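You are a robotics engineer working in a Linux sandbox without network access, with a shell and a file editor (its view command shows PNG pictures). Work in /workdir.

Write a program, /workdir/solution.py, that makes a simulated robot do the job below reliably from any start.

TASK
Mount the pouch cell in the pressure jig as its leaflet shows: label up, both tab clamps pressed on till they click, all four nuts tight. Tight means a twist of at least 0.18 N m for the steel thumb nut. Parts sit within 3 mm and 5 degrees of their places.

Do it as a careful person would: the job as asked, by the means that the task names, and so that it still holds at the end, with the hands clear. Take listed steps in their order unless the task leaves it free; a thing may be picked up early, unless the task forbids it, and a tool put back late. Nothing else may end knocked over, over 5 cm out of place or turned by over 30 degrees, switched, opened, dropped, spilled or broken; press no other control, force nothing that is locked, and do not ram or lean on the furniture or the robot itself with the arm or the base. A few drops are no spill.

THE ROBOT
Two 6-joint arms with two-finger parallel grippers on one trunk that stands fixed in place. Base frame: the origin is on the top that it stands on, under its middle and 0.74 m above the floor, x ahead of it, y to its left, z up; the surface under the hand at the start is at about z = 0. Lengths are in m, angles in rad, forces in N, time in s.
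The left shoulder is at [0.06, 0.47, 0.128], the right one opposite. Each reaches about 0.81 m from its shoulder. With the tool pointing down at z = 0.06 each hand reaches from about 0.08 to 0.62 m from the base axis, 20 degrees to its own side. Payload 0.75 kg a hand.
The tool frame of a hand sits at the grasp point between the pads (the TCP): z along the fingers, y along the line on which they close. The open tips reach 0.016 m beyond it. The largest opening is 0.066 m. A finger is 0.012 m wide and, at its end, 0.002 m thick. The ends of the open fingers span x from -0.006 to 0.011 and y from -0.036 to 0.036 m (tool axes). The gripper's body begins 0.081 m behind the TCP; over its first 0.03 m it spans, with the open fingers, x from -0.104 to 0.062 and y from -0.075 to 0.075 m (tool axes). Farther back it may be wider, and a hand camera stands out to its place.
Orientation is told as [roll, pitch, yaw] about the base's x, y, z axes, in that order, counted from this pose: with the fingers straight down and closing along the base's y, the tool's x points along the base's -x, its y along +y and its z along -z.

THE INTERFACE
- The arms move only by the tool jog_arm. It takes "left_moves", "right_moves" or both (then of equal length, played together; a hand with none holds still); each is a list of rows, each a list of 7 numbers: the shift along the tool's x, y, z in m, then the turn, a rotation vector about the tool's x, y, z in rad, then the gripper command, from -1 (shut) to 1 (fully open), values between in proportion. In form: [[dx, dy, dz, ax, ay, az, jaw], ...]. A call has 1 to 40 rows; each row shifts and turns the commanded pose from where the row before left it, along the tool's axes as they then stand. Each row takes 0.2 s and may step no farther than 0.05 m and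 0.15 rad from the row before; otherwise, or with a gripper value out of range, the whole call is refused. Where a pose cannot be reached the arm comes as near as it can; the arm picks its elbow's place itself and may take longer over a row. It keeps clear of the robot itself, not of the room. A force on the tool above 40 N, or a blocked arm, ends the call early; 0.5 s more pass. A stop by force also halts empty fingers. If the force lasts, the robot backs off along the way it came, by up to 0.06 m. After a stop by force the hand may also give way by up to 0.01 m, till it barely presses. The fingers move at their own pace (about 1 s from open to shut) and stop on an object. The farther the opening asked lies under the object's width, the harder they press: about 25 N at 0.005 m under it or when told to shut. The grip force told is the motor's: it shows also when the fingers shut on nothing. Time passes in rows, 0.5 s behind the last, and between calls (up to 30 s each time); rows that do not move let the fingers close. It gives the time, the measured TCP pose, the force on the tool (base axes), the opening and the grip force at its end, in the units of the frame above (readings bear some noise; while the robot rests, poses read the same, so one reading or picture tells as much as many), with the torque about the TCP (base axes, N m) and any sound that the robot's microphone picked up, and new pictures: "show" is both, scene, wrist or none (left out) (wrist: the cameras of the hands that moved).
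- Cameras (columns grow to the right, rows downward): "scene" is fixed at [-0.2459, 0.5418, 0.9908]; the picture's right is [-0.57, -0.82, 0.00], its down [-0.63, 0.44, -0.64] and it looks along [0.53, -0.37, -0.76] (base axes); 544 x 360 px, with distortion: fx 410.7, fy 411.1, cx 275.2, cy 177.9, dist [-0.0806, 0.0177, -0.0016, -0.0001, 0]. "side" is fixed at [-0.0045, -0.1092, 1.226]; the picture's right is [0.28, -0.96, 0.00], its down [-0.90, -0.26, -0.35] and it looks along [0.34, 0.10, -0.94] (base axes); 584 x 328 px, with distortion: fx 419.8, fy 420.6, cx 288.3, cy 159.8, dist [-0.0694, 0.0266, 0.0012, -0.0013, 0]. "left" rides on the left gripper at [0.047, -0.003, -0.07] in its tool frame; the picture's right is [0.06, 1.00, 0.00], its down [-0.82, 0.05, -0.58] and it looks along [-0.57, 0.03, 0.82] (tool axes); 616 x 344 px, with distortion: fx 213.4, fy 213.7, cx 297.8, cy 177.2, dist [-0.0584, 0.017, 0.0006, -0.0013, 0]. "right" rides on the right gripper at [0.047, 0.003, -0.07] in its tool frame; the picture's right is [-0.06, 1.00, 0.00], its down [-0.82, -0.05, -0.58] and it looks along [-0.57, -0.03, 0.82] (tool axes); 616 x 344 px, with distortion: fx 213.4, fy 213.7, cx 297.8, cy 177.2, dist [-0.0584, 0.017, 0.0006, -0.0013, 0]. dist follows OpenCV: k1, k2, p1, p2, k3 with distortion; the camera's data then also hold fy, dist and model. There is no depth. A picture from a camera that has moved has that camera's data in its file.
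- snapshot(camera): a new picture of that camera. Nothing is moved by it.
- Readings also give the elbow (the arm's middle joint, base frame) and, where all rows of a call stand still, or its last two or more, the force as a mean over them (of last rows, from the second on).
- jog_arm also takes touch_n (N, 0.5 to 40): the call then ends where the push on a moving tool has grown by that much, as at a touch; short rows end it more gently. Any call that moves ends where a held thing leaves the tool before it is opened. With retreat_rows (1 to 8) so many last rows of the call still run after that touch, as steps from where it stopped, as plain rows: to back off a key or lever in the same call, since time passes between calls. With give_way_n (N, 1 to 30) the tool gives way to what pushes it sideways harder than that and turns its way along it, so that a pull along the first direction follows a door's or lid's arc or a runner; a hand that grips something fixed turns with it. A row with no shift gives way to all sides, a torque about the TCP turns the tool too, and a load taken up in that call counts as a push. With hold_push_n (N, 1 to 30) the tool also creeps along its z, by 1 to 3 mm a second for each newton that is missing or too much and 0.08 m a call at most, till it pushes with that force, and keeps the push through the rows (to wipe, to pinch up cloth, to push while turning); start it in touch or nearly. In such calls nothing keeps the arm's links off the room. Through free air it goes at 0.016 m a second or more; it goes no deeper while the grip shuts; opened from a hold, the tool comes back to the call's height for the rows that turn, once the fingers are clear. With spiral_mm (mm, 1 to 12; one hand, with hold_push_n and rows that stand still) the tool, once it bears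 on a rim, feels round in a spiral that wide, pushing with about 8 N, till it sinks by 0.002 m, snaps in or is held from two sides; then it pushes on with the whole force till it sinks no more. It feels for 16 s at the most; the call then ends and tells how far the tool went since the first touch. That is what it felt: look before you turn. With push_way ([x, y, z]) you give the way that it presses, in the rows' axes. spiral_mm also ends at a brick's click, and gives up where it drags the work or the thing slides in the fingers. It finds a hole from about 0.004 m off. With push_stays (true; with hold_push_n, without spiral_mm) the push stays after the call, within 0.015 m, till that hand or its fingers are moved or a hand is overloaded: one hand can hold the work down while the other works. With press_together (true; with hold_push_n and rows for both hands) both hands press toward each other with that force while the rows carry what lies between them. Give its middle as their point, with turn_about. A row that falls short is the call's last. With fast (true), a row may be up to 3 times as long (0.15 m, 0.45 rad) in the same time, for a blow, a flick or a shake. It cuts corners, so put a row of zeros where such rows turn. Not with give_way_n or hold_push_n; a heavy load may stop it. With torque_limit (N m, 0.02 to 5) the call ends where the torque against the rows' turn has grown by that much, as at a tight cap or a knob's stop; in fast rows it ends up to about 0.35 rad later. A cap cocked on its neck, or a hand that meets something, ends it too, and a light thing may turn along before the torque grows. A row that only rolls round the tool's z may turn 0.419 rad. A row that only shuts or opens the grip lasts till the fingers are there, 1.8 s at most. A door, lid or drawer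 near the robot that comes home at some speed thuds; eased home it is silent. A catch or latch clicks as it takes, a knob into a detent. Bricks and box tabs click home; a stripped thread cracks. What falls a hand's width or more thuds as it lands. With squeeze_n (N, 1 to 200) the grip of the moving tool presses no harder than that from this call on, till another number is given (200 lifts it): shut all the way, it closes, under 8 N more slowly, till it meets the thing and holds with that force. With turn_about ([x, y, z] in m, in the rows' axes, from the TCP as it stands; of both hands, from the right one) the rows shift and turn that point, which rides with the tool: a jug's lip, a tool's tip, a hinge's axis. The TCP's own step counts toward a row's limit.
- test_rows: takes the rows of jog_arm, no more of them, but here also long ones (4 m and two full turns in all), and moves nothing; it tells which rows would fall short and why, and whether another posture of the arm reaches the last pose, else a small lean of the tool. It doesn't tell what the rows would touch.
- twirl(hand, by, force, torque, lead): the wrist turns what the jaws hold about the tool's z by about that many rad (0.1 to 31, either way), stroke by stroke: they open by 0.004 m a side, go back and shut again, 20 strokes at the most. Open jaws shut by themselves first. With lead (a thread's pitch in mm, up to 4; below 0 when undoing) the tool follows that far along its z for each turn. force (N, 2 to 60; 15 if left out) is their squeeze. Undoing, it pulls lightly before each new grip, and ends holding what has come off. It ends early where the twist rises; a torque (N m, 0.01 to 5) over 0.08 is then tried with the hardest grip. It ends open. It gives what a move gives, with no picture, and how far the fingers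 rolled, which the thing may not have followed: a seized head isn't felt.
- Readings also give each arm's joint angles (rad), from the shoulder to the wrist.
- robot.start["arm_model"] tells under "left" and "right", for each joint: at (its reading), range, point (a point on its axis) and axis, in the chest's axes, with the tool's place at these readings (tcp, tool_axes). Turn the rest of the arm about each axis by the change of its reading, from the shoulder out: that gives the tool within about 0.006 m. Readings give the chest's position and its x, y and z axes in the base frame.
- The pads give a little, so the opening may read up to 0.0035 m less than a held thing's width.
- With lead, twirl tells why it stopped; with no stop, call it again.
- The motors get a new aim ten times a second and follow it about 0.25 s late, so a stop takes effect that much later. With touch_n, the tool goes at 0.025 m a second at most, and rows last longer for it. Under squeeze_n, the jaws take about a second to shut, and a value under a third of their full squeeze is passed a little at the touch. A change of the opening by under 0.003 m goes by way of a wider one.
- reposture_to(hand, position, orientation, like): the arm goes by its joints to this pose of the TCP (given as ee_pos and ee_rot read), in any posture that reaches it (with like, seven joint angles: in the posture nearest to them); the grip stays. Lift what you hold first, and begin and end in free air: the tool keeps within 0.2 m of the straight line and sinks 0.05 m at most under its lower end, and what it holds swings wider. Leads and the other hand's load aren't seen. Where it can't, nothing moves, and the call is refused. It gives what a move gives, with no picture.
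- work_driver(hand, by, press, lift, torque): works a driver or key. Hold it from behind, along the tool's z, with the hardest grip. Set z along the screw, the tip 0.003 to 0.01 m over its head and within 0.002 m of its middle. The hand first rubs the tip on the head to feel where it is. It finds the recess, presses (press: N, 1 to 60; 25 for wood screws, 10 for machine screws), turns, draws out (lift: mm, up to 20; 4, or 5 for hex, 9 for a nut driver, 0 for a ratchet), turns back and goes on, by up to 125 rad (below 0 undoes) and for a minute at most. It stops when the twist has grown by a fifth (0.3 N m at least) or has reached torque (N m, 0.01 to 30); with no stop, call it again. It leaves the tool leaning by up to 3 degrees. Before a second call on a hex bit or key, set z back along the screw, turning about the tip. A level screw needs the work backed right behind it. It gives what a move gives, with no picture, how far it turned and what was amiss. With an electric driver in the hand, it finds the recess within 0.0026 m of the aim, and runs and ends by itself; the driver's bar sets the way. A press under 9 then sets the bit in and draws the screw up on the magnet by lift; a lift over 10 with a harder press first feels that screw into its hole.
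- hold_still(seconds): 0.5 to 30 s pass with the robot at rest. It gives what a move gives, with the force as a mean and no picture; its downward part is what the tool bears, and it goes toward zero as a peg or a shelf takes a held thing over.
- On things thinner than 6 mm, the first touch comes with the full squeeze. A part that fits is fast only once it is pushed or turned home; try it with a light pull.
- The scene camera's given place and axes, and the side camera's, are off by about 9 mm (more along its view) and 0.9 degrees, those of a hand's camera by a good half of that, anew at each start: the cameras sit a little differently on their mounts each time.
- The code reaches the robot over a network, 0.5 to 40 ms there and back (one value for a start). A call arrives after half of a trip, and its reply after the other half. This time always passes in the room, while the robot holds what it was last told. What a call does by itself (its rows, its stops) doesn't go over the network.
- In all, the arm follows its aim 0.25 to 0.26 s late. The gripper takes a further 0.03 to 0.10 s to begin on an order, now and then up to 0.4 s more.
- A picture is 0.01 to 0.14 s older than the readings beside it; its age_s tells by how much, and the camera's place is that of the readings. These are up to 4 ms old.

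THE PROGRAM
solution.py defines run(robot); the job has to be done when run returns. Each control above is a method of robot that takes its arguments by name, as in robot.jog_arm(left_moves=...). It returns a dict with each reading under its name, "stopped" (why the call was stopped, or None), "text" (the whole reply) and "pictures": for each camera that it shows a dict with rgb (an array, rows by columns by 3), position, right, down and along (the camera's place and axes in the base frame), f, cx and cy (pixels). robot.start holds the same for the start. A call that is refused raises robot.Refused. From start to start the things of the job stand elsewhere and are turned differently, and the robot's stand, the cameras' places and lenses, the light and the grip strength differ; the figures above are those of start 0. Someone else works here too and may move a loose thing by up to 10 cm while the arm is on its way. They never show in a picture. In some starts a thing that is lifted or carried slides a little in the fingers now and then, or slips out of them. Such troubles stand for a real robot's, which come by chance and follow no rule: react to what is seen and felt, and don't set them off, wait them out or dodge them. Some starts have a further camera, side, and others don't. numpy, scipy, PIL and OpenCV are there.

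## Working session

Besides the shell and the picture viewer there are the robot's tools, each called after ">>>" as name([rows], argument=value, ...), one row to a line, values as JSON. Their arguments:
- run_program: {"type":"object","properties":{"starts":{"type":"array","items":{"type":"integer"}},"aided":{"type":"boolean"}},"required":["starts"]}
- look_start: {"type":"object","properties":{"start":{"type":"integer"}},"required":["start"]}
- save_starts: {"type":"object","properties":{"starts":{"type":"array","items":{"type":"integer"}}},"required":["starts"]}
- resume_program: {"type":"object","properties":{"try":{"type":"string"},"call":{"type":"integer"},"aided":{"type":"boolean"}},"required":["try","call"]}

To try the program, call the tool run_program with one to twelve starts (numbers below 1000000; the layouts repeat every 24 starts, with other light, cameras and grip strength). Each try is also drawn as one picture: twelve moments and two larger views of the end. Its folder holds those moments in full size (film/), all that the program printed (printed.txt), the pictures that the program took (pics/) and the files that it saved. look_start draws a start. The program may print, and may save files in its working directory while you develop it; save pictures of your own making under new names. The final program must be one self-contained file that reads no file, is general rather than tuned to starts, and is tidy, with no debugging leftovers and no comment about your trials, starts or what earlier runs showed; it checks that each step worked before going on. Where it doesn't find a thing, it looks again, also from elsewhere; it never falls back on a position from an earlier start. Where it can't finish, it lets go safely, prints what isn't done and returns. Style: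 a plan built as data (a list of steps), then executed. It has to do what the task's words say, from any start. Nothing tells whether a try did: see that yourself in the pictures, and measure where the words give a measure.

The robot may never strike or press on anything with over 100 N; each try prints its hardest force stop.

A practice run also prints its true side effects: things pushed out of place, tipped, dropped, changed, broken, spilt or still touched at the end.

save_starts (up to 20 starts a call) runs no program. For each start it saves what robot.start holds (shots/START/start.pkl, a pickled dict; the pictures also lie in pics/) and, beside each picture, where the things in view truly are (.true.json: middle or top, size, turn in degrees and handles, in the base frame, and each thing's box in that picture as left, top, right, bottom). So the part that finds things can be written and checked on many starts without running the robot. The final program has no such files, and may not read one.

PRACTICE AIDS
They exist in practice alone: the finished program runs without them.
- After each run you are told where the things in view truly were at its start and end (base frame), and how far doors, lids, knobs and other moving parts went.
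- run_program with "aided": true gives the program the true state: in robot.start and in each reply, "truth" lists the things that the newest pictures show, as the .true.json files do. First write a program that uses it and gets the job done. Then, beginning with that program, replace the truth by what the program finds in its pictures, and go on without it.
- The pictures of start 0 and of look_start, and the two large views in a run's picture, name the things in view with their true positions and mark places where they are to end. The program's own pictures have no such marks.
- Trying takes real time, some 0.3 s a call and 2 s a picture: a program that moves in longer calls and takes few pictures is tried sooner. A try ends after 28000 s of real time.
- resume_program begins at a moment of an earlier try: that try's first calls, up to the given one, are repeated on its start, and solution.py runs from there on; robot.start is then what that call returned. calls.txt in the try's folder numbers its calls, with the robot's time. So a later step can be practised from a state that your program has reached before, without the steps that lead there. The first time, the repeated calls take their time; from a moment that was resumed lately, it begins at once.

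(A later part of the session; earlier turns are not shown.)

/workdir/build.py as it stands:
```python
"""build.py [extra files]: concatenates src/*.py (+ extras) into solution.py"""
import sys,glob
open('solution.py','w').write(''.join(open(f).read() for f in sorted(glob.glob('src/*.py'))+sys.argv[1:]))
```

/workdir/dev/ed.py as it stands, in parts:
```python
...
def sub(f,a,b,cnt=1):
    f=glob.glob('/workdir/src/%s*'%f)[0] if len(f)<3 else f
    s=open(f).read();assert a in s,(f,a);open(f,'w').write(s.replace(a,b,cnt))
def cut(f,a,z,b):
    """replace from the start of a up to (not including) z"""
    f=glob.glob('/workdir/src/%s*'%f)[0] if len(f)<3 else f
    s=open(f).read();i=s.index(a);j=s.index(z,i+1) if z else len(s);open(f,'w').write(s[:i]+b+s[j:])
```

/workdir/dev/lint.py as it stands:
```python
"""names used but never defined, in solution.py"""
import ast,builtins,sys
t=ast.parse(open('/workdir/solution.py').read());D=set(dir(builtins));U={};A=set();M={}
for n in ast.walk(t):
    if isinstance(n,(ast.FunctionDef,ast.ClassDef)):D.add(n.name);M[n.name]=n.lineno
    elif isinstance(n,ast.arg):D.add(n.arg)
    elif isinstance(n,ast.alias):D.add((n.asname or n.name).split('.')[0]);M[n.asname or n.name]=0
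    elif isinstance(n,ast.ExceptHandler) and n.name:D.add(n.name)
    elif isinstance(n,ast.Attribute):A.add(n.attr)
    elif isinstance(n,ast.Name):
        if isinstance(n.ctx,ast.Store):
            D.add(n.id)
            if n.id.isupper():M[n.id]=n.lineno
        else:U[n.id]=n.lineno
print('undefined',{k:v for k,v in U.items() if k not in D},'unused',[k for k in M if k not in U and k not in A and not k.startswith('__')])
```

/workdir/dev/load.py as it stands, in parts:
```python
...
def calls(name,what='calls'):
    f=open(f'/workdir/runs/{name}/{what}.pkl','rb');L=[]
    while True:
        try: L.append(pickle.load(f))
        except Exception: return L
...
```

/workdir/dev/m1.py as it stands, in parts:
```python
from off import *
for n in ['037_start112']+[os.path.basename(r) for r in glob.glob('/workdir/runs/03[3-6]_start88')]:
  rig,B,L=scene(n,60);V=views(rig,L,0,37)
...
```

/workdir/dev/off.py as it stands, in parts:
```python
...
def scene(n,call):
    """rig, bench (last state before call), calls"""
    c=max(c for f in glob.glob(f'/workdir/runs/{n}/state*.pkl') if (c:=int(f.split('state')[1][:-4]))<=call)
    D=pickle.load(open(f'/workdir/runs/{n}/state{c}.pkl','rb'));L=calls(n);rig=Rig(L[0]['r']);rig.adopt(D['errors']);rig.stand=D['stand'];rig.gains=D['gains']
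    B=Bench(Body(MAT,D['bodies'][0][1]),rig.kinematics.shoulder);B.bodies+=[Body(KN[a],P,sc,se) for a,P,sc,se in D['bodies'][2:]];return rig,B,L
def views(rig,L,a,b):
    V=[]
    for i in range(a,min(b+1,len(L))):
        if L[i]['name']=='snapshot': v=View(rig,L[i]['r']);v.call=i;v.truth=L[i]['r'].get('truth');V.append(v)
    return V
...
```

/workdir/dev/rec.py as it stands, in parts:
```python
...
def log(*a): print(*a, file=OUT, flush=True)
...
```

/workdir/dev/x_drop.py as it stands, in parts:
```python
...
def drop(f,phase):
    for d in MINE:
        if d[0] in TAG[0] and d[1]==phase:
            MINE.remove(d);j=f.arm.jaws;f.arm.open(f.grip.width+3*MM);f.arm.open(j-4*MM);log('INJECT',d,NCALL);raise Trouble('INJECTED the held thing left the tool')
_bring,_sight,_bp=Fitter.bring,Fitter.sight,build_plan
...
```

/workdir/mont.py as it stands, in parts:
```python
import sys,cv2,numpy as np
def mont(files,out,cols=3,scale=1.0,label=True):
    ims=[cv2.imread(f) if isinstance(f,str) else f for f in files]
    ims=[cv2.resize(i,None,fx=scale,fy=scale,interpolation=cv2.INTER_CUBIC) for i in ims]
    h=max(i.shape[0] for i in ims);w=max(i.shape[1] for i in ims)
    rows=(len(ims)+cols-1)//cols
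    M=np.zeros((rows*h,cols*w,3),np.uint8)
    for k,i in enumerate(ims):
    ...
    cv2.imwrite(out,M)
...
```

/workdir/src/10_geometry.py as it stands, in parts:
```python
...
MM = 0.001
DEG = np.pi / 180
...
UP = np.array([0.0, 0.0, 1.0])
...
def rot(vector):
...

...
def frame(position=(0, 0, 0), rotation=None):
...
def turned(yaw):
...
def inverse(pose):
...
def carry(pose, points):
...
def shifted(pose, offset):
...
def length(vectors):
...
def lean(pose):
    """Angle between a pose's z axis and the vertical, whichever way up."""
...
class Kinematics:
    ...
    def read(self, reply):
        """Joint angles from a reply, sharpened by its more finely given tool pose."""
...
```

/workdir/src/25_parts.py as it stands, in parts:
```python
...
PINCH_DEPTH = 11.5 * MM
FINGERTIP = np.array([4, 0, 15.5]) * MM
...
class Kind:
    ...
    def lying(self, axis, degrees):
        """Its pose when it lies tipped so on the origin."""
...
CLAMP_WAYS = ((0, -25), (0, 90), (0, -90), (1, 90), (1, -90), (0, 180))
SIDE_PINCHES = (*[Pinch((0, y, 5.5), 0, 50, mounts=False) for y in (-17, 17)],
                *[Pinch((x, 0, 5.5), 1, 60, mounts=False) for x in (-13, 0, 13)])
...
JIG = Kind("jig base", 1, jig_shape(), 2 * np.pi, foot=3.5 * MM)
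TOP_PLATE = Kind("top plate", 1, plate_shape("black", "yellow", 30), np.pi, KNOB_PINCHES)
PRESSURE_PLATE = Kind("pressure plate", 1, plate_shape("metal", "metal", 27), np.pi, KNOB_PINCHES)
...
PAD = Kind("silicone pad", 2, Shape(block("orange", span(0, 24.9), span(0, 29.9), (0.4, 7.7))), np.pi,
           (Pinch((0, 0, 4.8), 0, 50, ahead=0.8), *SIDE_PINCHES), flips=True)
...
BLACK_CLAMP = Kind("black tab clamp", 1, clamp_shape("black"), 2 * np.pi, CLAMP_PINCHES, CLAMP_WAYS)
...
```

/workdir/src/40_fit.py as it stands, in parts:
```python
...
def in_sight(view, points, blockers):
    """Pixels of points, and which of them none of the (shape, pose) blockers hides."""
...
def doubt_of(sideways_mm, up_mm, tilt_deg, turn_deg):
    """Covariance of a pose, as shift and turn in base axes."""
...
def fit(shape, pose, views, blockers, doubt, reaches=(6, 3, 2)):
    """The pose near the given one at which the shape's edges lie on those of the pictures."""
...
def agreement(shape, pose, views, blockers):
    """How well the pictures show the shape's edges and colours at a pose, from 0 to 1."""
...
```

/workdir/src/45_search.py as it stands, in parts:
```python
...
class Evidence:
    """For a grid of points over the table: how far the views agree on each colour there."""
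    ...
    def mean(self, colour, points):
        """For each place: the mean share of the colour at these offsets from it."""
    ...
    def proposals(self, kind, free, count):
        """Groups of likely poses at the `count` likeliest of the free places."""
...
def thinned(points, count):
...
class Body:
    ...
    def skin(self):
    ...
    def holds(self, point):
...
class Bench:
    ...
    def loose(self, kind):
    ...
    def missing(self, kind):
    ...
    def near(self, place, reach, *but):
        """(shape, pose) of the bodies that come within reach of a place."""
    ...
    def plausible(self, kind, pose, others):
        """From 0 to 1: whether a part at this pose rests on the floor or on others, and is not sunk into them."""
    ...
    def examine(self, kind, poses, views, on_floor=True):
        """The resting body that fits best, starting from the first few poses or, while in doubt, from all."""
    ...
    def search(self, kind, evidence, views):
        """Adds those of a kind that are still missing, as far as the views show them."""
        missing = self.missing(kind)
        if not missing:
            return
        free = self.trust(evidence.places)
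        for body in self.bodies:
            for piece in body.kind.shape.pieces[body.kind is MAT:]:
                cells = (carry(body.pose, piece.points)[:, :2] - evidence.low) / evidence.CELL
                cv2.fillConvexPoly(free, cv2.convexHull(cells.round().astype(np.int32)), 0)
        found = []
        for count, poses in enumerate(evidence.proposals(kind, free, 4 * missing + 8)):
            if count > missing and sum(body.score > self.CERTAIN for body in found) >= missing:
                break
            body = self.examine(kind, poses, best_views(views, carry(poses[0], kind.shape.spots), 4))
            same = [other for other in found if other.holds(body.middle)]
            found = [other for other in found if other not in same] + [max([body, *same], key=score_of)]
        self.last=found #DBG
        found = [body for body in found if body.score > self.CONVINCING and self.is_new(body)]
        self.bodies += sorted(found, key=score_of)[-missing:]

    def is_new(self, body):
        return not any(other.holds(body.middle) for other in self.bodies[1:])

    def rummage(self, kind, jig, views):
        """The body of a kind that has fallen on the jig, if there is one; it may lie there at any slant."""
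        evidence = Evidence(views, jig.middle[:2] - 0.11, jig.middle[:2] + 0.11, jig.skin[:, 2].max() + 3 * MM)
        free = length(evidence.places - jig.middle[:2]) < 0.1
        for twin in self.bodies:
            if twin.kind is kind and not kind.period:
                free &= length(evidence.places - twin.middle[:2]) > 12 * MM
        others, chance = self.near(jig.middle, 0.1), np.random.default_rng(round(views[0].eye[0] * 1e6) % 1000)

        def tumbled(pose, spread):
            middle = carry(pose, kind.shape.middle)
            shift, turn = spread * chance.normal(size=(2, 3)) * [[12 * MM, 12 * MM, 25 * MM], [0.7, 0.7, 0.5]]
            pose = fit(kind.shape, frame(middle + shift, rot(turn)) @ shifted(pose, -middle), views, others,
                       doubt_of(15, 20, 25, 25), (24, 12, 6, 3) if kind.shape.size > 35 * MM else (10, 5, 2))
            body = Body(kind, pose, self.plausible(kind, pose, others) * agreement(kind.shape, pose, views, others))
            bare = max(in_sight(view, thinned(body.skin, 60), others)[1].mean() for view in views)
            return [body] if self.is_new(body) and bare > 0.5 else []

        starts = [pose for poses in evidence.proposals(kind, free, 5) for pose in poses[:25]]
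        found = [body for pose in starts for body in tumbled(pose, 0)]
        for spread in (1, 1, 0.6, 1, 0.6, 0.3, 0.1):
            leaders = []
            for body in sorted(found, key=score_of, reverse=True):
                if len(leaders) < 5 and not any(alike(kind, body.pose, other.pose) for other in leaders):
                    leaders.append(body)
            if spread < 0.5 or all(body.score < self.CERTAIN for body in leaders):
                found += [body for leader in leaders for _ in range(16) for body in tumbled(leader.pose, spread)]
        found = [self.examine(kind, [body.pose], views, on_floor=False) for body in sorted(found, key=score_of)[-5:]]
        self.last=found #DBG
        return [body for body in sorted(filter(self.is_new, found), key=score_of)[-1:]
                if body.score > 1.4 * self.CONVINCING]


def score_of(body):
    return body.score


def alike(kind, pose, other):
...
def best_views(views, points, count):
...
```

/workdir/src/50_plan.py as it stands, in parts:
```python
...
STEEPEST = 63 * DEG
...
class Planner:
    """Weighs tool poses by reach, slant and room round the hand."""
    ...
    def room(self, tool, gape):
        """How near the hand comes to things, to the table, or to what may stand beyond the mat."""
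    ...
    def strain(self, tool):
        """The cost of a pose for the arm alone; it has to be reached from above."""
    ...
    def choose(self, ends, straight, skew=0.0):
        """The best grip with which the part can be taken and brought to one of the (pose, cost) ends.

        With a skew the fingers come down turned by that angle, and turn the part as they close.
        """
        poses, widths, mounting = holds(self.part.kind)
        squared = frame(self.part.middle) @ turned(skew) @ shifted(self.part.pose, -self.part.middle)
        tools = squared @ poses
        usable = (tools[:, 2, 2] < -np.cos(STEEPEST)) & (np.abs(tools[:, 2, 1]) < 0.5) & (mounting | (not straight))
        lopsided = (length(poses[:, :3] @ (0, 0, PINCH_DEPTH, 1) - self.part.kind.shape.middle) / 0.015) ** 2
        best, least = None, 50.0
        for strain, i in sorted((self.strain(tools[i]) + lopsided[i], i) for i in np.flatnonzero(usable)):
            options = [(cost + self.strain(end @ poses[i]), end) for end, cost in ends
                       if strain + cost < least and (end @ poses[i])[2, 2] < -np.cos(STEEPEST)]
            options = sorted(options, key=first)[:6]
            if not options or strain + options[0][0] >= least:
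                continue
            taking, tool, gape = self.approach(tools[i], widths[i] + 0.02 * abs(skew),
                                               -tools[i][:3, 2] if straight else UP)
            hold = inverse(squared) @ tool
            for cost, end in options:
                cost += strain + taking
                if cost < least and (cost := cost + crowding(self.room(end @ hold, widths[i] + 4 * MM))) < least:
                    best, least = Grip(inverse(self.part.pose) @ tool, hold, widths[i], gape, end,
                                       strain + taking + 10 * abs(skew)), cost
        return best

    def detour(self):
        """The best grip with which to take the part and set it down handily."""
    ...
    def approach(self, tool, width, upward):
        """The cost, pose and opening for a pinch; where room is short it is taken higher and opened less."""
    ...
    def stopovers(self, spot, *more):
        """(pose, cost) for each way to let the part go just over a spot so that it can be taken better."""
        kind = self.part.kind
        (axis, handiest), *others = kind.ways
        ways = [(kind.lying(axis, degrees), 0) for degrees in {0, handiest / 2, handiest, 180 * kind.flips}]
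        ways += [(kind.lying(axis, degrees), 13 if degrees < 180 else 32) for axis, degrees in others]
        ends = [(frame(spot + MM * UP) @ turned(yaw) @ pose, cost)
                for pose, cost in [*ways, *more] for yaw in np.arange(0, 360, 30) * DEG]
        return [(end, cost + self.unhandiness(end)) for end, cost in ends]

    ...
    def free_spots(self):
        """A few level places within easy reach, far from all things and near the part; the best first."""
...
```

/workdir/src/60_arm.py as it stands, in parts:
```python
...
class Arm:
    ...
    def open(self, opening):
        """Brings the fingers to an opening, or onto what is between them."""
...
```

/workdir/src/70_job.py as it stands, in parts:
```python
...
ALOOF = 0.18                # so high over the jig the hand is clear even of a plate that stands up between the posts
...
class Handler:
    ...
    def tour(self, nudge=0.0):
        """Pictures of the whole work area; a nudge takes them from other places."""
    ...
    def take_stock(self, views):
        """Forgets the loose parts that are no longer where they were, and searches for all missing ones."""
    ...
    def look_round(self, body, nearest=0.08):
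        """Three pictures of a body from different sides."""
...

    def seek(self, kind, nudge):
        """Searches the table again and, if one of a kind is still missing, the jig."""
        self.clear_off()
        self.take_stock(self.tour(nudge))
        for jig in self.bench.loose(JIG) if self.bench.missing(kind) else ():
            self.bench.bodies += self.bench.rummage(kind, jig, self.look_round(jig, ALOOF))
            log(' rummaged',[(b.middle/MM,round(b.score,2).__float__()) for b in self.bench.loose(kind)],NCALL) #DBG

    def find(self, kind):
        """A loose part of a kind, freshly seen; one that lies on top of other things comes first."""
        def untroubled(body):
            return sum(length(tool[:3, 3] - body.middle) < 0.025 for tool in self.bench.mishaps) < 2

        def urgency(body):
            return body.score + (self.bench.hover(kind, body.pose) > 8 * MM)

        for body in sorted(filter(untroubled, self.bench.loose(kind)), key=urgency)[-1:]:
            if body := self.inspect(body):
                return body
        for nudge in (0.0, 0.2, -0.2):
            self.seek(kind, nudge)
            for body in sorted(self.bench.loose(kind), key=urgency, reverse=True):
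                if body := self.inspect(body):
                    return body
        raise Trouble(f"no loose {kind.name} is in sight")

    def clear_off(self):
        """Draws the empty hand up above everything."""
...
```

View /workdir/v/a.png

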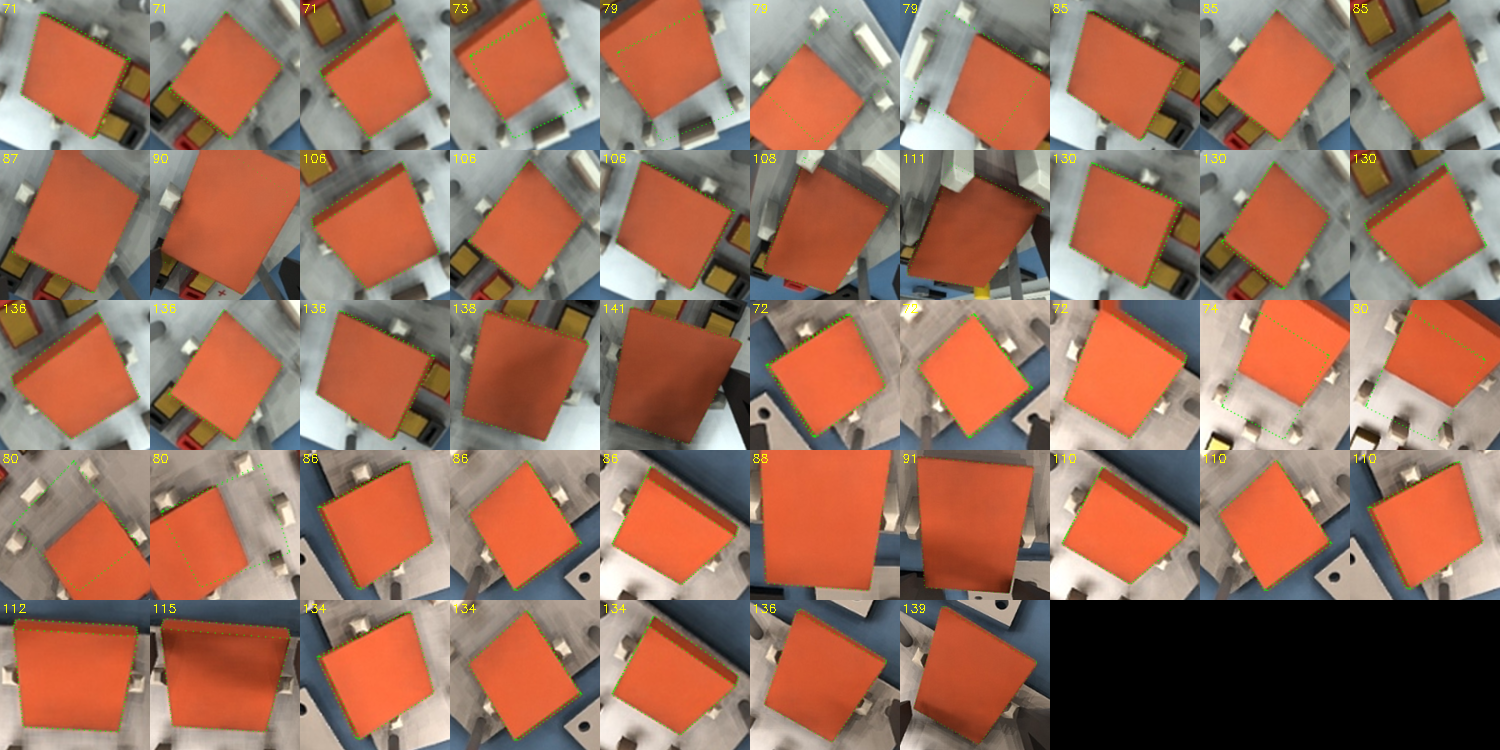

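```bash
cd /workdir/dev && sed -n 30,80p load.py; cat > m2.py <<'E'
from off import *
import load as _l
def shown(n,call,name):
    return [P for c,tag,rgb,q,op,B in calls(n,'shown') if c==call for a,P in B if a==name][0]
for n,call in (('037_start108',85),('037_start111',86),('037_start114',110),('037_start118',106)):
    rig,B,L=scene(n,call);del L
    try: P=shown(n,call,PAD.name)
    except IndexError: print(n,'no');continue
    jig=B.loose(JIG)[0];body=Body(PAD,P,.6);B.bodies.append(body)
    rel=inverse(jig.pose)@P;print(n,carry(rel,PAD.shape.middle)/MM,np.round(rel[:3,:3],2).tolist())
    pl=Planner(rig,B,body);poses,widths,mounting=holds(PAD);tools=P@poses
    usable=(tools[:,2,2]<-np.cos(STEEPEST))&(np.abs(tools[:,2,1])<.5);R=[]
    for i in np.flatnonzero(usable):
        s=pl.strain(tools[i])
        if s<50:
            c,t,g=pl.approach(tools[i],widths[i],UP);R.append((s+c,s,c,carry(poses[i],(3.5*MM,0,PINCH_DEPTH))/MM,(inverse(jig.pose)@tools[i])[:3,2],(t-tools[i])[2,3]/MM,g/MM,pl.room(t,g)/MM,carry(inverse(jig.pose)@t,FINGERTIP)/MM))
    for r in sorted(R,key=first)[:8]: print('  %.1f strain %.1f appr %.1f'%r[:3],r[3],np.round(r[4],2).tolist(),'rise %.1f gape %.0f room %.1f'%r[5:8],r[8])
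    g=pl.detour();print(' chosen',g.cost,carry(g.hold,(3.5*MM,0,PINCH_DEPTH))/MM,np.round((rel@g.taking)[:3,2],2).tolist(),g.gape,pl.room(P@g.taking,g.gape))
E
python m2.py
```

```text
    im=cv2.addWeighted(im,.75,o,.25,0)
    for a in range(-200,201,grid):
        x=int(round((a+half[0])*ppm));y=int(round((half[1]-a)*ppm))
        cv2.putText(im,str(a),(x,10),0,.35,(0,255,255));cv2.putText(im,str(a),(0,y),0,.35,(0,255,255))
    return im
def medslab(V,pose,half,ppm):
    S=[slab(v,pose,half,ppm) for v in V]
    return gridon(sum(i*m[...,None].astype(float) for i,m in S)/np.maximum(sum(m[...,None].astype(float) for i,m in S),1),half,ppm)
def draw(v,items,scale=3,crop=True,blockers=(),size=None):
    im=cv2.resize(v.rgb[:,:,::-1],None,fx=scale,fy=scale,interpolation=cv2.INTER_CUBIC);allp=[]
    for sh,P in items:
        pts=carry(P,sh.outline(carry(inverse(P),v.camera[:3,3])))
        px,seen=in_sight(v,pts,[*items,*blockers]);allp+=list(px[seen])
        for u in px[seen]: cv2.circle(im,tuple(int(a) for a in np.round(((u+.5)*scale-.5)*16)),12,(0,255,0),-1,cv2.LINE_AA,4)
    if crop and allp:
        a=np.array(allp);c=(a.min(0)+a.max(0))/2;r=(a.max(0)-a.min(0)).max()/2+8
        im=cv2.getRectSubPix(im,(int(2*r*scale),)*2,tuple(c*scale))
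    if size: im=cv2.resize(im,(size,size),interpolation=cv2.INTER_AREA)
    return im
def fitdims(make,dims,cases,fixed=(),rounds=(3,2,2,2,2),sd=2.):
    """cases: list of [pose,views]; joint fit of poses and dimensions"""
    keys=[k for k in dims if k not in fixed];dims=dict(dims);n=len(keys)
    for reach in rounds:
        mk=lambda d,v:make(**d,**({'w':v.opening/MM} if 'w' in make.__code__.co_varnames[:make.__code__.co_argcount] else {}))
        A=[];O=[];W=[];cache={}
        for ci,(P,views) in enumerate(cases):
            for v in views:
                key=round(v.opening,4) if 'w' in make.__code__.co_varnames[:make.__code__.co_argcount] else 0
                if key not in cache: cache[key]=(mk(dims,v),[mk({**dims,k:dims[k]+1e-5},v) for k in keys])
                sh,sh2=cache[key]
                s,o,w,seen=find_edges(v,sh,P,[],reach);eye=carry(inverse(P),v.camera[:3,3])
                a=np.zeros((len(s),n+6*len(cases)));a[:,n+6*ci:n+6*ci+6]=s;o0=sh.outline(eye)
                for j,t in enumerate(sh2): a[:,j]=(((t.outline(eye)-o0)[seen]@P[:3,:3].T)*s[:,:3]).sum(1)/1e-5
                A.append(a);O.append(o);W.append(w)
        A,O,W=map(np.vstack,(A,O,W));x=np.zeros(A.shape[1]);pr=np.diag(np.r_[[sd**-2]*n,([1e4]*3+[100]*3)*len(cases)])
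        for width in np.geomspace(reach/2,.5,10):
            sh_=W*np.exp(-.5*((O-(A@x)[:,None])/width)**2);t=sh_.sum(1)+1e-9;B=A.T*t/(t+.2)/(2*width)**2
            x=np.linalg.solve(B@A+pr,B@((sh_*O).sum(1)/t))
        for j,k in enumerate(keys): dims[k]+=x[j]
        for ci,c in enumerate(cases):
            d=x[n+6*ci:n+6*ci+6];c[0]=frame(c[0][:3,3]+d[:3],rot(d[3:])@c[0][:3,:3])
    e=np.sqrt(np.diag(np.linalg.inv(B@A+pr)))
    print(' '.join(f'{k}={dims[k]:.2f}({e[j]:.2f})' for j,k in enumerate(keys)))
    return dims
def calls(name,what='calls'):
    f=open(f'/workdir/runs/{name}/{what}.pkl','rb');L=[]
    while True:
        try: L.append(pickle.load(f))
        except Exception: return L
def load(name):
    L=pickle.load(open(f'/workdir/runs/{name}/log.pkl','rb')) if name<'008' else calls(name)
037_start108 [  0.7 -17.6  21.2] [[0.98, -0.04, -0.17], [0.12, 0.87, 0.48], [0.13, -0.49, 0.86]]
  3.5 strain 1.8 appr 1.7 [  0.  -17.    5.5] [0.03, 0.59, -0.81] rise 0.0 gape 60 room 3.8 [  1.2 -29.   27.9]
  3.6 strain 2.2 appr 1.4 [  0.  -17.    5.5] [0.02, 0.65, -0.76] rise 0.0 gape 65 room 3.8 [  1.2 -28.7  28.1]
  3.6 strain 1.1 appr 2.6 [  0.  -17.    5.5] [0.06, 0.44, -0.9] rise 0.0 gape 56 room 3.5 [  1.4 -29.5  27.4]
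  3.7 strain 1.4 appr 2.3 [  0.  -17.    5.5] [0.05, 0.51, -0.86] rise 0.0 gape 56 room 4.1 [  1.3 -29.2  27.6]
  3.9 strain 2.7 appr 1.2 [  0.  -17.    5.5] [0.0, 0.72, -0.7] rise 0.0 gape 65 room 4.3 [  1.1 -28.5  28.4]
  4.3 strain 0.8 appr 3.4 [  0.  -17.    5.5] [0.08, 0.36, -0.93] rise 0.0 gape 60 room 1.5 [  1.4 -29.8  27.3]
  4.4 strain 3.2 appr 1.2 [  0.  -17.    5.5] [-0.01, 0.77, -0.63] rise 0.0 gape 65 room 4.4 [  1.1 -28.3  28.7]
  4.9 strain 3.8 appr 1.1 [  0.  -17.    5.5] [-0.03, 0.82, -0.57] rise 0.0 gape 65 room 4.5 [  1.  -28.1  29. ]
 chosen 13.63487873272695 [  0.2 -17.8   6.9] [0.15, -0.0, -0.99] 0.065 0.0001179950704681687
037_start111 [-0.4 21.4 20.9] [[-1.0, 0.0, -0.0], [-0.0, -0.81, -0.59], [-0.0, -0.59, 0.81]]
  2.6 strain 1.4 appr 1.2 [  0.  -17.    5.5] [0.0, -0.56, -0.83] rise 0.0 gape 60 room 5.2 [-0.5 31.6 29. ]
  2.8 strain 1.8 appr 1.0 [  0.  -17.    5.5] [0.0, -0.63, -0.78] rise 0.0 gape 60 room 6.1 [-0.5 31.4 29.3]
  3.0 strain 1.0 appr 2.0 [  0.  -17.    5.5] [0.0, -0.48, -0.88] rise 0.0 gape 60 room 3.3 [-0.5 31.9 28.8]
  3.0 strain 2.2 appr 0.8 [  0.  -17.    5.5] [0.0, -0.69, -0.72] rise 0.0 gape 65 room 5.9 [-0.5 31.1 29.5]
  3.5 strain 2.8 appr 0.7 [  0.  -17.    5.5] [0.0, -0.75, -0.66] rise 0.0 gape 65 room 6.0 [-0.5 30.9 29.8]
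  4.0 strain 2.7 appr 1.2 [  0.  -17.    5.5] [0.0, -0.63, -0.78] rise 0.0 gape 60 room 5.1 [-0.5 32.1 28.6]
  4.0 strain 2.3 appr 1.7 [  0.  -17.    5.5] [0.0, -0.56, -0.83] rise 0.0 gape 60 room 3.9 [-0.5 32.5 28.5]
  4.1 strain 3.3 appr 0.7 [  0.  -17.    5.5] [0.0, -0.81, -0.59] rise 0.0 gape 65 room 6.0 [-0.5 30.7 30.1]
 chosen 15.461801429948453 [ -0.  -18.9   8.1] [0.0, 0.52, -0.86] 0.056 -0.0011641555465757847
037_start114 [ 1.  11.6 17.2] [[-1.0, 0.08, 0.03], [-0.08, -0.88, -0.47], [-0.01, -0.47, 0.88]]
  8.9 strain 2.5 appr 6.4 [  0.  -17.    5.5] [0.07, -0.73, -0.68] rise 0.0 gape 65 room -0.4 [ 0.  22.6 24.1]
  9.1 strain 2.0 appr 7.1 [  0.  -17.    5.5] [0.06, -0.66, -0.74] rise 3.2 gape 60 room 0.7 [ 0.  22.8 27. ]
  9.6 strain 3.1 appr 6.5 [  0.  -17.    5.5] [0.07, -0.78, -0.62] rise 0.0 gape 65 room -0.4 [ 0.  22.4 24.4]
  9.9 strain 1.6 appr 8.3 [  0.  -17.    5.5] [0.06, -0.6, -0.8] rise 1.6 gape 60 room -0.7 [-0.  23.  25.2]
  10.3 strain 3.7 appr 6.6 [  0.  -17.    5.5] [0.07, -0.83, -0.55] rise 0.0 gape 65 room -0.5 [ 0.1 22.2 24.7]
  10.5 strain 4.1 appr 6.4 [  0.  -17.    5.5] [0.07, -0.78, -0.62] rise 0.0 gape 65 room -0.4 [-0.  23.  23.6]
  11.3 strain 4.7 appr 6.6 [  0.  -17.    5.5] [0.07, -0.83, -0.55] rise 0.0 gape 65 room -0.5 [ 0.  22.8 23.9]
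  11.3 strain 3.0 appr 8.3 [  0.  -17.    5.5] [0.06, -0.66, -0.74] rise 3.2 gape 56 room 0.4 [-0.  23.5 26.4]
 chosen 13.521430663999238 [-0.  16.2  6.9] [-0.23, 0.41, -0.88] 0.065 0.00027442348073236644
037_start118 [  0.8 -14.1  18.2] [[1.0, 0.02, 0.01], [-0.02, 0.87, 0.5], [-0.0, -0.5, 0.87]]
  4.4 strain 1.3 appr 3.1 [  0.  -17.    5.5] [0.01, 0.58, -0.82] rise 0.8 gape 60 room 2.2 [  0.6 -25.4  25.8]
  5.0 strain 1.7 appr 3.3 [  0.  -17.    5.5] [0.01, 0.65, -0.76] rise 0.8 gape 65 room 1.7 [  0.6 -25.2  26. ]
  5.4 strain 1.0 appr 4.4 [  0.  -17.    5.5] [0.01, 0.5, -0.86] rise 0.0 gape 56 room 1.3 [  0.6 -25.7  24.7]
  5.7 strain 2.2 appr 3.6 [  0.  -17.    5.5] [0.01, 0.71, -0.7] rise 1.6 gape 65 room 1.8 [  0.6 -25.   27.1]
  5.9 strain 2.5 appr 3.4 [  0.  -17.    5.5] [0.01, 0.65, -0.76] rise 0.8 gape 60 room 1.9 [  0.6 -25.9  25.4]
  6.5 strain 3.0 appr 3.5 [  0.  -17.    5.5] [0.01, 0.71, -0.7] rise 0.8 gape 65 room 1.5 [  0.6 -25.7  25.6]
  6.6 strain 2.1 appr 4.5 [  0.  -17.    5.5] [0.01, 0.58, -0.82] rise 0.0 gape 56 room 1.2 [  0.6 -26.2  24.4]
  6.6 strain 2.7 appr 4.0 [  0.  -17.    5.5] [0.01, 0.77, -0.64] rise 1.6 gape 65 room 1.4 [  0.6 -24.8  27.4]
 chosen 13.435623443079615 [-0.  16.1  6.8] [-0.21, -0.36, -0.91] 0.065 0.00025862950133159757
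```

```bash
cd /workdir/dev && cat >> m2.py <<'E'
    spot=next(pl.free_spots());ends=pl.stopovers(spot);print(' spot',spot/MM)
    for skew in (0,-.25,.25):
        g=pl.choose(ends,False,skew);print('  skew',skew,g and (g.cost,np.round((rel@g.taking)[:3,2],2).tolist(),pl.strain(g.end@g.hold),pl.room(g.end@g.hold,.054)))
    i=min(np.flatnonzero(usable),key=lambda i:pl.strain(tools[i])+pl.approach(tools[i],widths[i],UP)[0] if pl.strain(tools[i])<50 else 99)
    print([(round(c,1),round(pl.room(e@poses[i],.054)/MM,1)) for c,e in sorted([(c+pl.strain(e@poses[i]),e) for e,c in ends if (e@poses[i])[2,2]<-.45],key=first)[:8]])
E
python m2.py | grep -v strain
```

```text
037_start108 [  0.7 -17.6  21.2] [[0.98, -0.04, -0.17], [0.12, 0.87, 0.48], [0.13, -0.49, 0.86]]
 chosen 13.63487873272695 [  0.2 -17.8   6.9] [0.15, -0.0, -0.99] 0.065 0.0001179950704681687
 spot [170.  20.   0.]
  skew 0 (np.float64(14.652170394516641), [0.08, -0.49, -0.87], np.float64(0.1017956283942764), np.float64(0.023353592842502872))
  skew -0.25 (np.float64(21.407514688143543), [0.1, -0.18, -0.98], np.float64(0.5164734483381269), np.float64(0.02293863147497177))
  skew 0.25 (np.float64(13.865866433870181), [0.26, -0.35, -0.9], np.float64(0.03953285462451921), np.float64(0.03281537443399429))
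[]
037_start111 [-0.4 21.4 20.9] [[-1.0, 0.0, -0.0], [-0.0, -0.81, -0.59], [-0.0, -0.59, 0.81]]
 chosen 15.461801429948453 [ -0.  -18.9   8.1] [0.0, 0.52, -0.86] 0.056 -0.0011641555465757847
 spot [170. 190.   0.]
  skew 0 (np.float64(15.461801429948453), [0.0, 0.52, -0.86], np.float64(0.10468304248512064), np.float32(0.02216544))
  skew -0.25 None
  skew 0.25 None
[]
037_start114 [ 1.  11.6 17.2] [[-1.0, 0.08, 0.03], [-0.08, -0.88, -0.47], [-0.01, -0.47, 0.88]]
 chosen 13.521430663999238 [-0.  16.2  6.9] [-0.23, 0.41, -0.88] 0.065 0.00027442348073236644
 spot [480. 210.   6.]
  skew 0 (np.float64(21.060592056977065), [-0.02, 0.39, -0.92], np.float64(0.06408359129210504), np.float64(0.02434313480009441))
  skew -0.25 None
  skew 0.25 None
[]
037_start118 [  0.8 -14.1  18.2] [[1.0, 0.02, 0.01], [-0.02, 0.87, 0.5], [-0.0, -0.5, 0.87]]
 chosen 13.435623443079615 [-0.  16.1  6.8] [-0.21, -0.36, -0.91] 0.065 0.00025862950133159757
 spot [350. 180.   6.]
  skew 0 None
  skew -0.25 None
  skew 0.25 (np.float64(23.3294616687369), [0.05, -0.17, -0.98], np.float64(0.45011212551989876), np.float64(0.021394861862063408))
[]
```

```bash
cd /workdir && rm -rf src_old6 && cp -r src src_old6 && cat dev/ed.py && grep -n "def lean" -A4 src/10_geometry.py && cd dev && cat > e1.py <<'E'
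from ed import *
sub('25','for y in (-17, 17)]','for y in (-24, -17, 17, 24)]')
sub('50','''        ends = [(frame(spot + MM * UP) @ turned(yaw) @ pose, cost)
''','''        if not others:      # a flat part that is let go on its edge at a slant tips over by itself
            ways += [(kind.lying(edge, flip + slant), 3)
                     for edge, flip, slant in itertools.product((0, 1), {0, 180 * kind.flips}, (-25, 25))]
        ends = [(frame(spot + MM * UP) @ turned(yaw) @ pose, cost)
''')
E
python e1.py; time python m2.py | grep -v strain
```

```text
import glob
def sub(f,a,b,cnt=1):
    f=glob.glob('/workdir/src/%s*'%f)[0] if len(f)<3 else f
    s=open(f).read();assert a in s,(f,a);open(f,'w').write(s.replace(a,b,cnt))
def cut(f,a,z,b):
    """replace from the start of a up to (not including) z"""
    f=glob.glob('/workdir/src/%s*'%f)[0] if len(f)<3 else f
    s=open(f).read();i=s.index(a);j=s.index(z,i+1) if z else len(s);open(f,'w').write(s[:i]+b+s[j:])
97:def lean(pose):
98-    """Angle between a pose's z axis and the vertical, whichever way up."""
99-    return np.arccos(min(1.0, abs(pose[2, 2])))
100-
101-
037_start108 [  0.7 -17.6  21.2] [[0.98, -0.04, -0.17], [0.12, 0.87, 0.48], [0.13, -0.49, 0.86]]
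 chosen 6.114843309920168 [  0.  -24.    5.5] [0.08, 0.36, -0.93] 0.060000000000000005 0.003390734549611807
 spot [170.  20.   0.]
  skew 0 (np.float64(6.114843309920168), [0.08, 0.36, -0.93], np.float64(0.7479403902956747), np.float32(0.02391008))
  skew -0.25 (np.float64(12.102689689191791), [0.18, 0.56, -0.81], np.float64(1.9854728279987788), np.float64(0.01629624077853852))
  skew 0.25 (np.float64(11.223591702108195), [0.23, -0.27, -0.93], np.float64(0.12085797871273268), np.float64(0.02812756970524788))
[(np.float64(4.9), np.float64(5.5)), (np.float64(5.0), np.float64(16.3)), (np.float64(5.0), np.float64(-22.7)), (np.float64(5.1), np.float64(15.9)), (np.float64(5.2), np.float64(-42.0)), (np.float64(5.3), np.float64(-0.5)), (np.float64(5.4), np.float64(-5.9)), (np.float64(5.7), np.float32(20.8))]
037_start111 [-0.4 21.4 20.9] [[-1.0, 0.0, -0.0], [-0.0, -0.81, -0.59], [-0.0, -0.59, 0.81]]
 chosen 4.520146595991083 [ -0.  -17.    5.5] [0.0, -0.48, -0.88] 0.060000000000000005 0.0033175675198435783
 spot [170. 190.   0.]
  skew 0 (np.float64(4.520146595991083), [0.0, -0.48, -0.88], np.float64(1.7924082091232798), np.float32(0.013771034))
  skew -0.25 (np.float64(11.161106382770953), [-0.15, -0.61, -0.78], np.float64(2.795080862158497), np.float64(0.006431041460537865))
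  skew 0.25 (np.float64(12.2889083108583), [0.16, -0.61, -0.78], np.float64(2.7950808621584975), np.float64(0.00643104146053787))
[(np.float64(4.8), np.float64(6.7)), (np.float64(4.8), np.float32(15.9)), (np.float64(4.8), np.float64(-8.1)), (np.float64(4.9), np.float64(-6.8)), (np.float64(4.9), np.float64(-15.3)), (np.float64(4.9), np.float64(1.4)), (np.float64(5.0), np.float64(-19.5)), (np.float64(5.1), np.float32(7.0))]
037_start114 [ 1.  11.6 17.2] [[-1.0, 0.08, 0.03], [-0.08, -0.88, -0.47], [-0.01, -0.47, 0.88]]
 chosen 7.265365266178229 [ -0.  -24.    5.5] [0.06, -0.6, -0.8] 0.060000000000000005 0.002205092227086425
 spot [480. 210.   6.]
  skew 0 (np.float64(7.265365266178229), [0.06, -0.6, -0.8], np.float64(2.2649420915621907), np.float64(0.016426165545805973))
  skew -0.25 (np.float64(14.276121473297184), [-0.12, -0.78, -0.62], np.float64(4.3296692812113395), np.float64(0.00812506667476142))
  skew 0.25 None
[(np.float64(5.6), np.float64(1.1)), (np.float64(5.6), np.float64(-13.2)), (np.float64(5.7), np.float64(-9.6)), (np.float64(5.8), np.float64(5.6)), (np.float64(6.0), np.float64(-11.5)), (np.float64(6.1), np.float64(-4.0)), (np.float64(10.1), np.float64(-74.2)), (inf, np.float64(9.2))]
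037_start118 [  0.8 -14.1  18.2] [[1.0, 0.02, 0.01], [-0.02, 0.87, 0.5], [-0.0, -0.5, 0.87]]
 chosen 5.4753636139824895 [  0.  -24.    5.5] [0.01, 0.5, -0.86] 0.060000000000000005 0.004244994837790728
 spot [350. 180.   6.]
  skew 0 (np.float64(5.4753636139824895), [0.01, 0.5, -0.86], np.float64(1.3694396543501177), np.float32(0.02354921))
  skew -0.25 (np.float64(16.045285123021934), [0.21, 0.79, -0.57], np.float64(5.1059608235182505), np.float64(0.01261864720126966))
  skew 0.25 (np.float64(16.853353599339552), [-0.16, 0.69, -0.71], np.float64(2.894665469029782), np.float64(0.012196447047118607))
[(np.float64(4.8), np.float32(22.2)), (np.float64(4.8), np.float64(14.1)), (np.float64(4.9), np.float64(19.1)), (np.float64(4.9), np.float64(18.3)), (np.float64(5.0), np.float64(2.1)), (np.float64(5.0), np.float64(17.5)), (np.float64(5.1), np.float64(-9.1)), (np.float64(5.1), np.float64(18.8))]
real	4m51.744s
user	9m36.458s
sys	0m0.267s
```

```bash
cd /workdir/dev && cat > e1.py <<'E'
from ed import *
cut('45','''        self.last=found #DBG
        found = [body for body in found if body.score > self.CONVINCING''','def score_of','''        self.last=found #DBG
        sure = [body for body in found if body.score > self.CONVINCING and self.is_new(body)]
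        self.bodies += sorted(sure, key=score_of)[-missing:]
        for doubtful in sorted(filter(self.is_new, found), key=score_of, reverse=True)[:2]:
            if self.missing(kind):
                around = free * (length(evidence.places - doubtful.middle[:2]) < 0.025)
                self.bodies += self.ransack(kind, evidence.proposals(kind, around, 3),
                                            best_views(views, doubtful.skin, 4), self.CONVINCING)
                log(' ransacked',kind.name,doubtful.middle/MM,'%.2f'%doubtful.score,[(b.middle/MM,round(float(b.score),2)) for b in self.last[-1:]]) #DBG

    def is_new(self, body):
        return not any(other.holds(body.middle) for other in self.bodies[1:])

    def rummage(self, kind, host, views):
        """The body of a kind that has fallen on another one, if there is one."""
        evidence = Evidence(views, host.middle[:2] - 0.11, host.middle[:2] + 0.11, host.skin[:, 2].max() + 3 * MM)
        free = length(evidence.places - host.middle[:2]) < 0.1
        for twin in self.bodies:
            if twin.kind is kind and not kind.period:
                free &= length(evidence.places - twin.middle[:2]) > 12 * MM
        return self.ransack(kind, evidence.proposals(kind, free, 5), views, 1.4 * self.CONVINCING)

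    def ransack(self, kind, groups, views, least):
        """The best body near groups of poses, at whatever slant it lies, if its score is above the least."""
        chance = np.random.default_rng(round(views[0].eye[0] * 1e6) % 1000)

        def tumbled(pose, spread):
            middle = carry(pose, kind.shape.middle)
            others = self.near(middle, 0.1)
            shift, turn = spread * chance.normal(size=(2, 3)) * [[12 * MM, 12 * MM, 25 * MM], [0.7, 0.7, 0.5]]
            pose = fit(kind.shape, frame(middle + shift, rot(turn)) @ shifted(pose, -middle), views, others,
                       doubt_of(15, 20, 25, 25), (24, 12, 6, 3) if kind.shape.size > 35 * MM else (10, 5, 2))
            body = Body(kind, pose, self.plausible(kind, pose, others) * agreement(kind.shape, pose, views, others))
            bare = max(in_sight(view, thinned(body.skin, 60), others)[1].mean() for view in views)
            return [body] if self.is_new(body) and bare > 0.5 else []

        found = [body for poses in groups for pose in poses[:25] for body in tumbled(pose, 0)]
        for spread in (1, 1, 0.6, 1, 0.6, 0.3, 0.1):
            leaders = []
            for body in sorted(found, key=score_of, reverse=True):
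                if len(leaders) < 5 and not any(alike(kind, body.pose, other.pose) for other in leaders):
                    leaders.append(body)
            if spread < 0.5 or all(body.score < self.CERTAIN for body in leaders):
                found += [body for leader in leaders for _ in range(16) for body in tumbled(leader.pose, spread)]
        found = [self.examine(kind, [body.pose], views, on_floor=False) for body in sorted(found, key=score_of)[-5:]]
        self.last=sorted(found,key=score_of) #DBG
        return [body for body in sorted(filter(self.is_new, found), key=score_of)[-1:] if body.score > least]


''')
cut('70','    def seek(self','    def find(','''    def seek(self, kind, nudge):
        """Searches the table again and, while one of a kind is still missing, the jig and the plates."""
        self.clear_off()
        self.take_stock(self.tour(nudge))
        for host in [body for other in (JIG, TOP_PLATE, PRESSURE_PLATE) for body in self.bench.loose(other)]:
            if self.bench.missing(kind):
                self.bench.bodies += self.bench.rummage(kind, host, self.look_round(host, ALOOF))
                log(' rummaged',[(b.middle/MM,round(b.score,2).__float__()) for b in self.bench.loose(kind)],NCALL) #DBG

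''')
sub('70','''            return sum(length(tool[:3, 3] - body.middle) < 0.025 for tool in self.bench.mishaps) < 2
''','''            return kind is PAD or sum(length(tool[:3, 3] - body.middle) < 0.025 for tool in self.bench.mishaps) < 2
''')
cut('50','''            options = [(cost + self.strain(end @ poses[i]), end) for end, cost in ends''','''            hold = inverse(squared) @ tool''','''            if strain >= least:
                break
            taking, tool, gape = self.approach(tools[i], widths[i] + 0.02 * abs(skew),
                                               -tools[i][:3, 2] if straight else UP)
            options = [(cost + self.strain(end @ poses[i]), end) for end, cost in ends
                       if strain + taking + cost < least and (end @ poses[i])[2, 2] < -np.cos(STEEPEST)]
''')
sub('50','''            for cost, end in options:
                cost += strain''','''            for cost, end in sorted(options, key=first)[:6]:
                cost += strain''')
E
python e1.py; cat > m3.py <<'E'
from off import *
def shown(n,call,name):
    return [P for c,tag,rgb,q,op,B in calls(n,'shown') if c==call for a,P in B if a==name][0]
import re
def one(a):
    n,k=a;txt=open(f'/workdir/runs/{n}/log.txt').read();txt=txt[txt.rindex('INJECTED'):] if k is not BLACK_CLAMP else txt
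    call=int(re.search(r'inspect %s.*\[(\d+)\]'%k.name,txt).group(1))
    rig,B,L=scene(n,call);del L
    P=shown(n,call,k.name);B.bodies=[b for b in B.bodies if b.kind is not k or k is PAD]
    jig=B.loose(JIG)[0];body=Body(k,P,.6);B.bodies.append(body)
    rel=inverse(jig.pose)@P;t0=time.time()
    pl=Planner(rig,B,body);g=pl.detour();print(n,k.name,carry(rel,k.shape.middle)/MM,np.round(rel[:3,:3],2).tolist(),'%.0fs'%(time.time()-t0))
    if g: print(' chosen',g.cost,carry(g.hold,(3.5*MM,0,PINCH_DEPTH))/MM,np.round((rel@g.taking)[:3,2],2).tolist(),g.gape,pl.room(P@g.taking,g.gape),lean(g.end)/DEG)
import multiprocessing as mp
with mp.Pool(3) as p: p.map(one,[('037_start108',PAD),('037_start114',PAD),('037_start113',PRESSURE_PLATE),('037_start116',PRESSURE_PLATE),('037_start112',BLACK_CLAMP),('037_start110',BLACK_CLAMP)],1)
E
nproc; OMP_NUM_THREADS=1 python m3.py; OMP_NUM_THREADS=1 python sv.py 037_start112 033_start88
```

```text
2
037_start113 pressure plate [ 4.1 25.4 57.5] [[-0.79, 0.17, 0.59], [-0.04, 0.95, -0.32], [-0.61, -0.28, -0.74]] 2s
037_start116 pressure plate [-9.  11.3 63.8] [[1.0, -0.01, -0.01], [0.0, -0.52, 0.85], [-0.01, -0.85, -0.52]] 2s
037_start108 silicone pad [  0.7 -17.6  21.2] [[0.98, -0.04, -0.17], [0.12, 0.87, 0.48], [0.13, -0.49, 0.86]] 18s
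 chosen 6.114843309920168 [  0.  -24.    5.5] [0.08, 0.36, -0.93] 0.060000000000000005 0.003390734549611807 25.000000000000004
037_start114 silicone pad [ 1.  11.6 17.2] [[-1.0, 0.08, 0.03], [-0.08, -0.88, -0.47], [-0.01, -0.47, 0.88]] 42s
 chosen 7.265365266178229 [ -0.  -24.    5.5] [0.06, -0.6, -0.8] 0.060000000000000005 0.002205092227086425 25.000000000000004
 ransacked black tab clamp [450.2 -71.9  22. ] 0.16 [(array([448.1, -77.1,  15.3]), 0.27)]
033_start88 83s jig1:46/00 top1:76/00 pre1:70/04 pou1:53/00 sil2:62/00 red1:34/03 spr4:38/08 bla1:27/27 thu4:38/09 | spr(435,-24)T0 d12 t0.2 s0.48; spr(483,-95)T90 d14 t87.5 s0.38; bla(440,-83)T41 d13 t43.2 s0.27; thu(548,4)T26 d14 t25.0 s0.39
 ransacked black tab clamp [446.8 -75.9  16. ] 0.13 [(array([448.9, -78. ,  14.8]), 0.24)]
037_start112 98s jig1:40/00 top1:72/00 pre1:65/03 pou1:41/00 sil2:58/00 red1:34/03 spr4:35/07 bla1:24/23 thu4:33/17 | spr(435,-24)T0 d12 t0.3 s0.45; spr(483,-95)T90 d14 t87.3 s0.36; bla(440,-83)T41 d13 t42.6 s0.24; thu(548,4)T26 d14 t24.9 s0.33multiprocessing.pool.RemoteTraceback: 
"""
Traceback (most recent call last):
  File "/workdir/dev/m3.py", line 7, in one
    call=int(re.search(r'inspect %s.*\[(\d+)\]'%k.name,txt).group(1))
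             ^^^^^^^^^^^^^^^^^^^^^^^^^^^^^^^^^^^^^^^^^^^^^^^^^^^^
AttributeError: 'NoneType' object has no attribute 'group'
"""

The above exception was the direct cause of the following exception:

Traceback (most recent call last):
  File "/workdir/dev/m3.py", line 15, in <module>
    with mp.Pool(3) as p: p.map(one,[('037_start108',PAD),('037_start114',PAD),('037_start113',PRESSURE_PLATE),('037_start116',PRESSURE_PLATE),('037_start112',BLACK_CLAMP),('037_start110',BLACK_CLAMP)],1)
                          ~~~~~^^^^^^^^^^^^^^^^^^^^^^^^^^^^^^^^^^^^^^^^^^^^^^^^^^^^^^^^^^^^^^^^^^^^^^^^^^^^^^^^^^^^^^^^^^^^^^^^^^^^^^^^^^^^^^^^^^^^^^^^^^^^^^^^^^^^^^^^^^^^^^^^^^^^^^^^^^^^^^^^^^^^^^^^^^^^^
AttributeError: 'NoneType' object has no attribute 'group'
```

```bash
cd /workdir && sed -e 's/^def build_plan.*/def build_plan(): return _bp()[:2]/' dev/x_drop.py > dev/x_drop2.py && python build.py dev/rec.py dev/x_drop2.py && python dev/lint.py
```

```text
undefined {} unused ['LOG']
```

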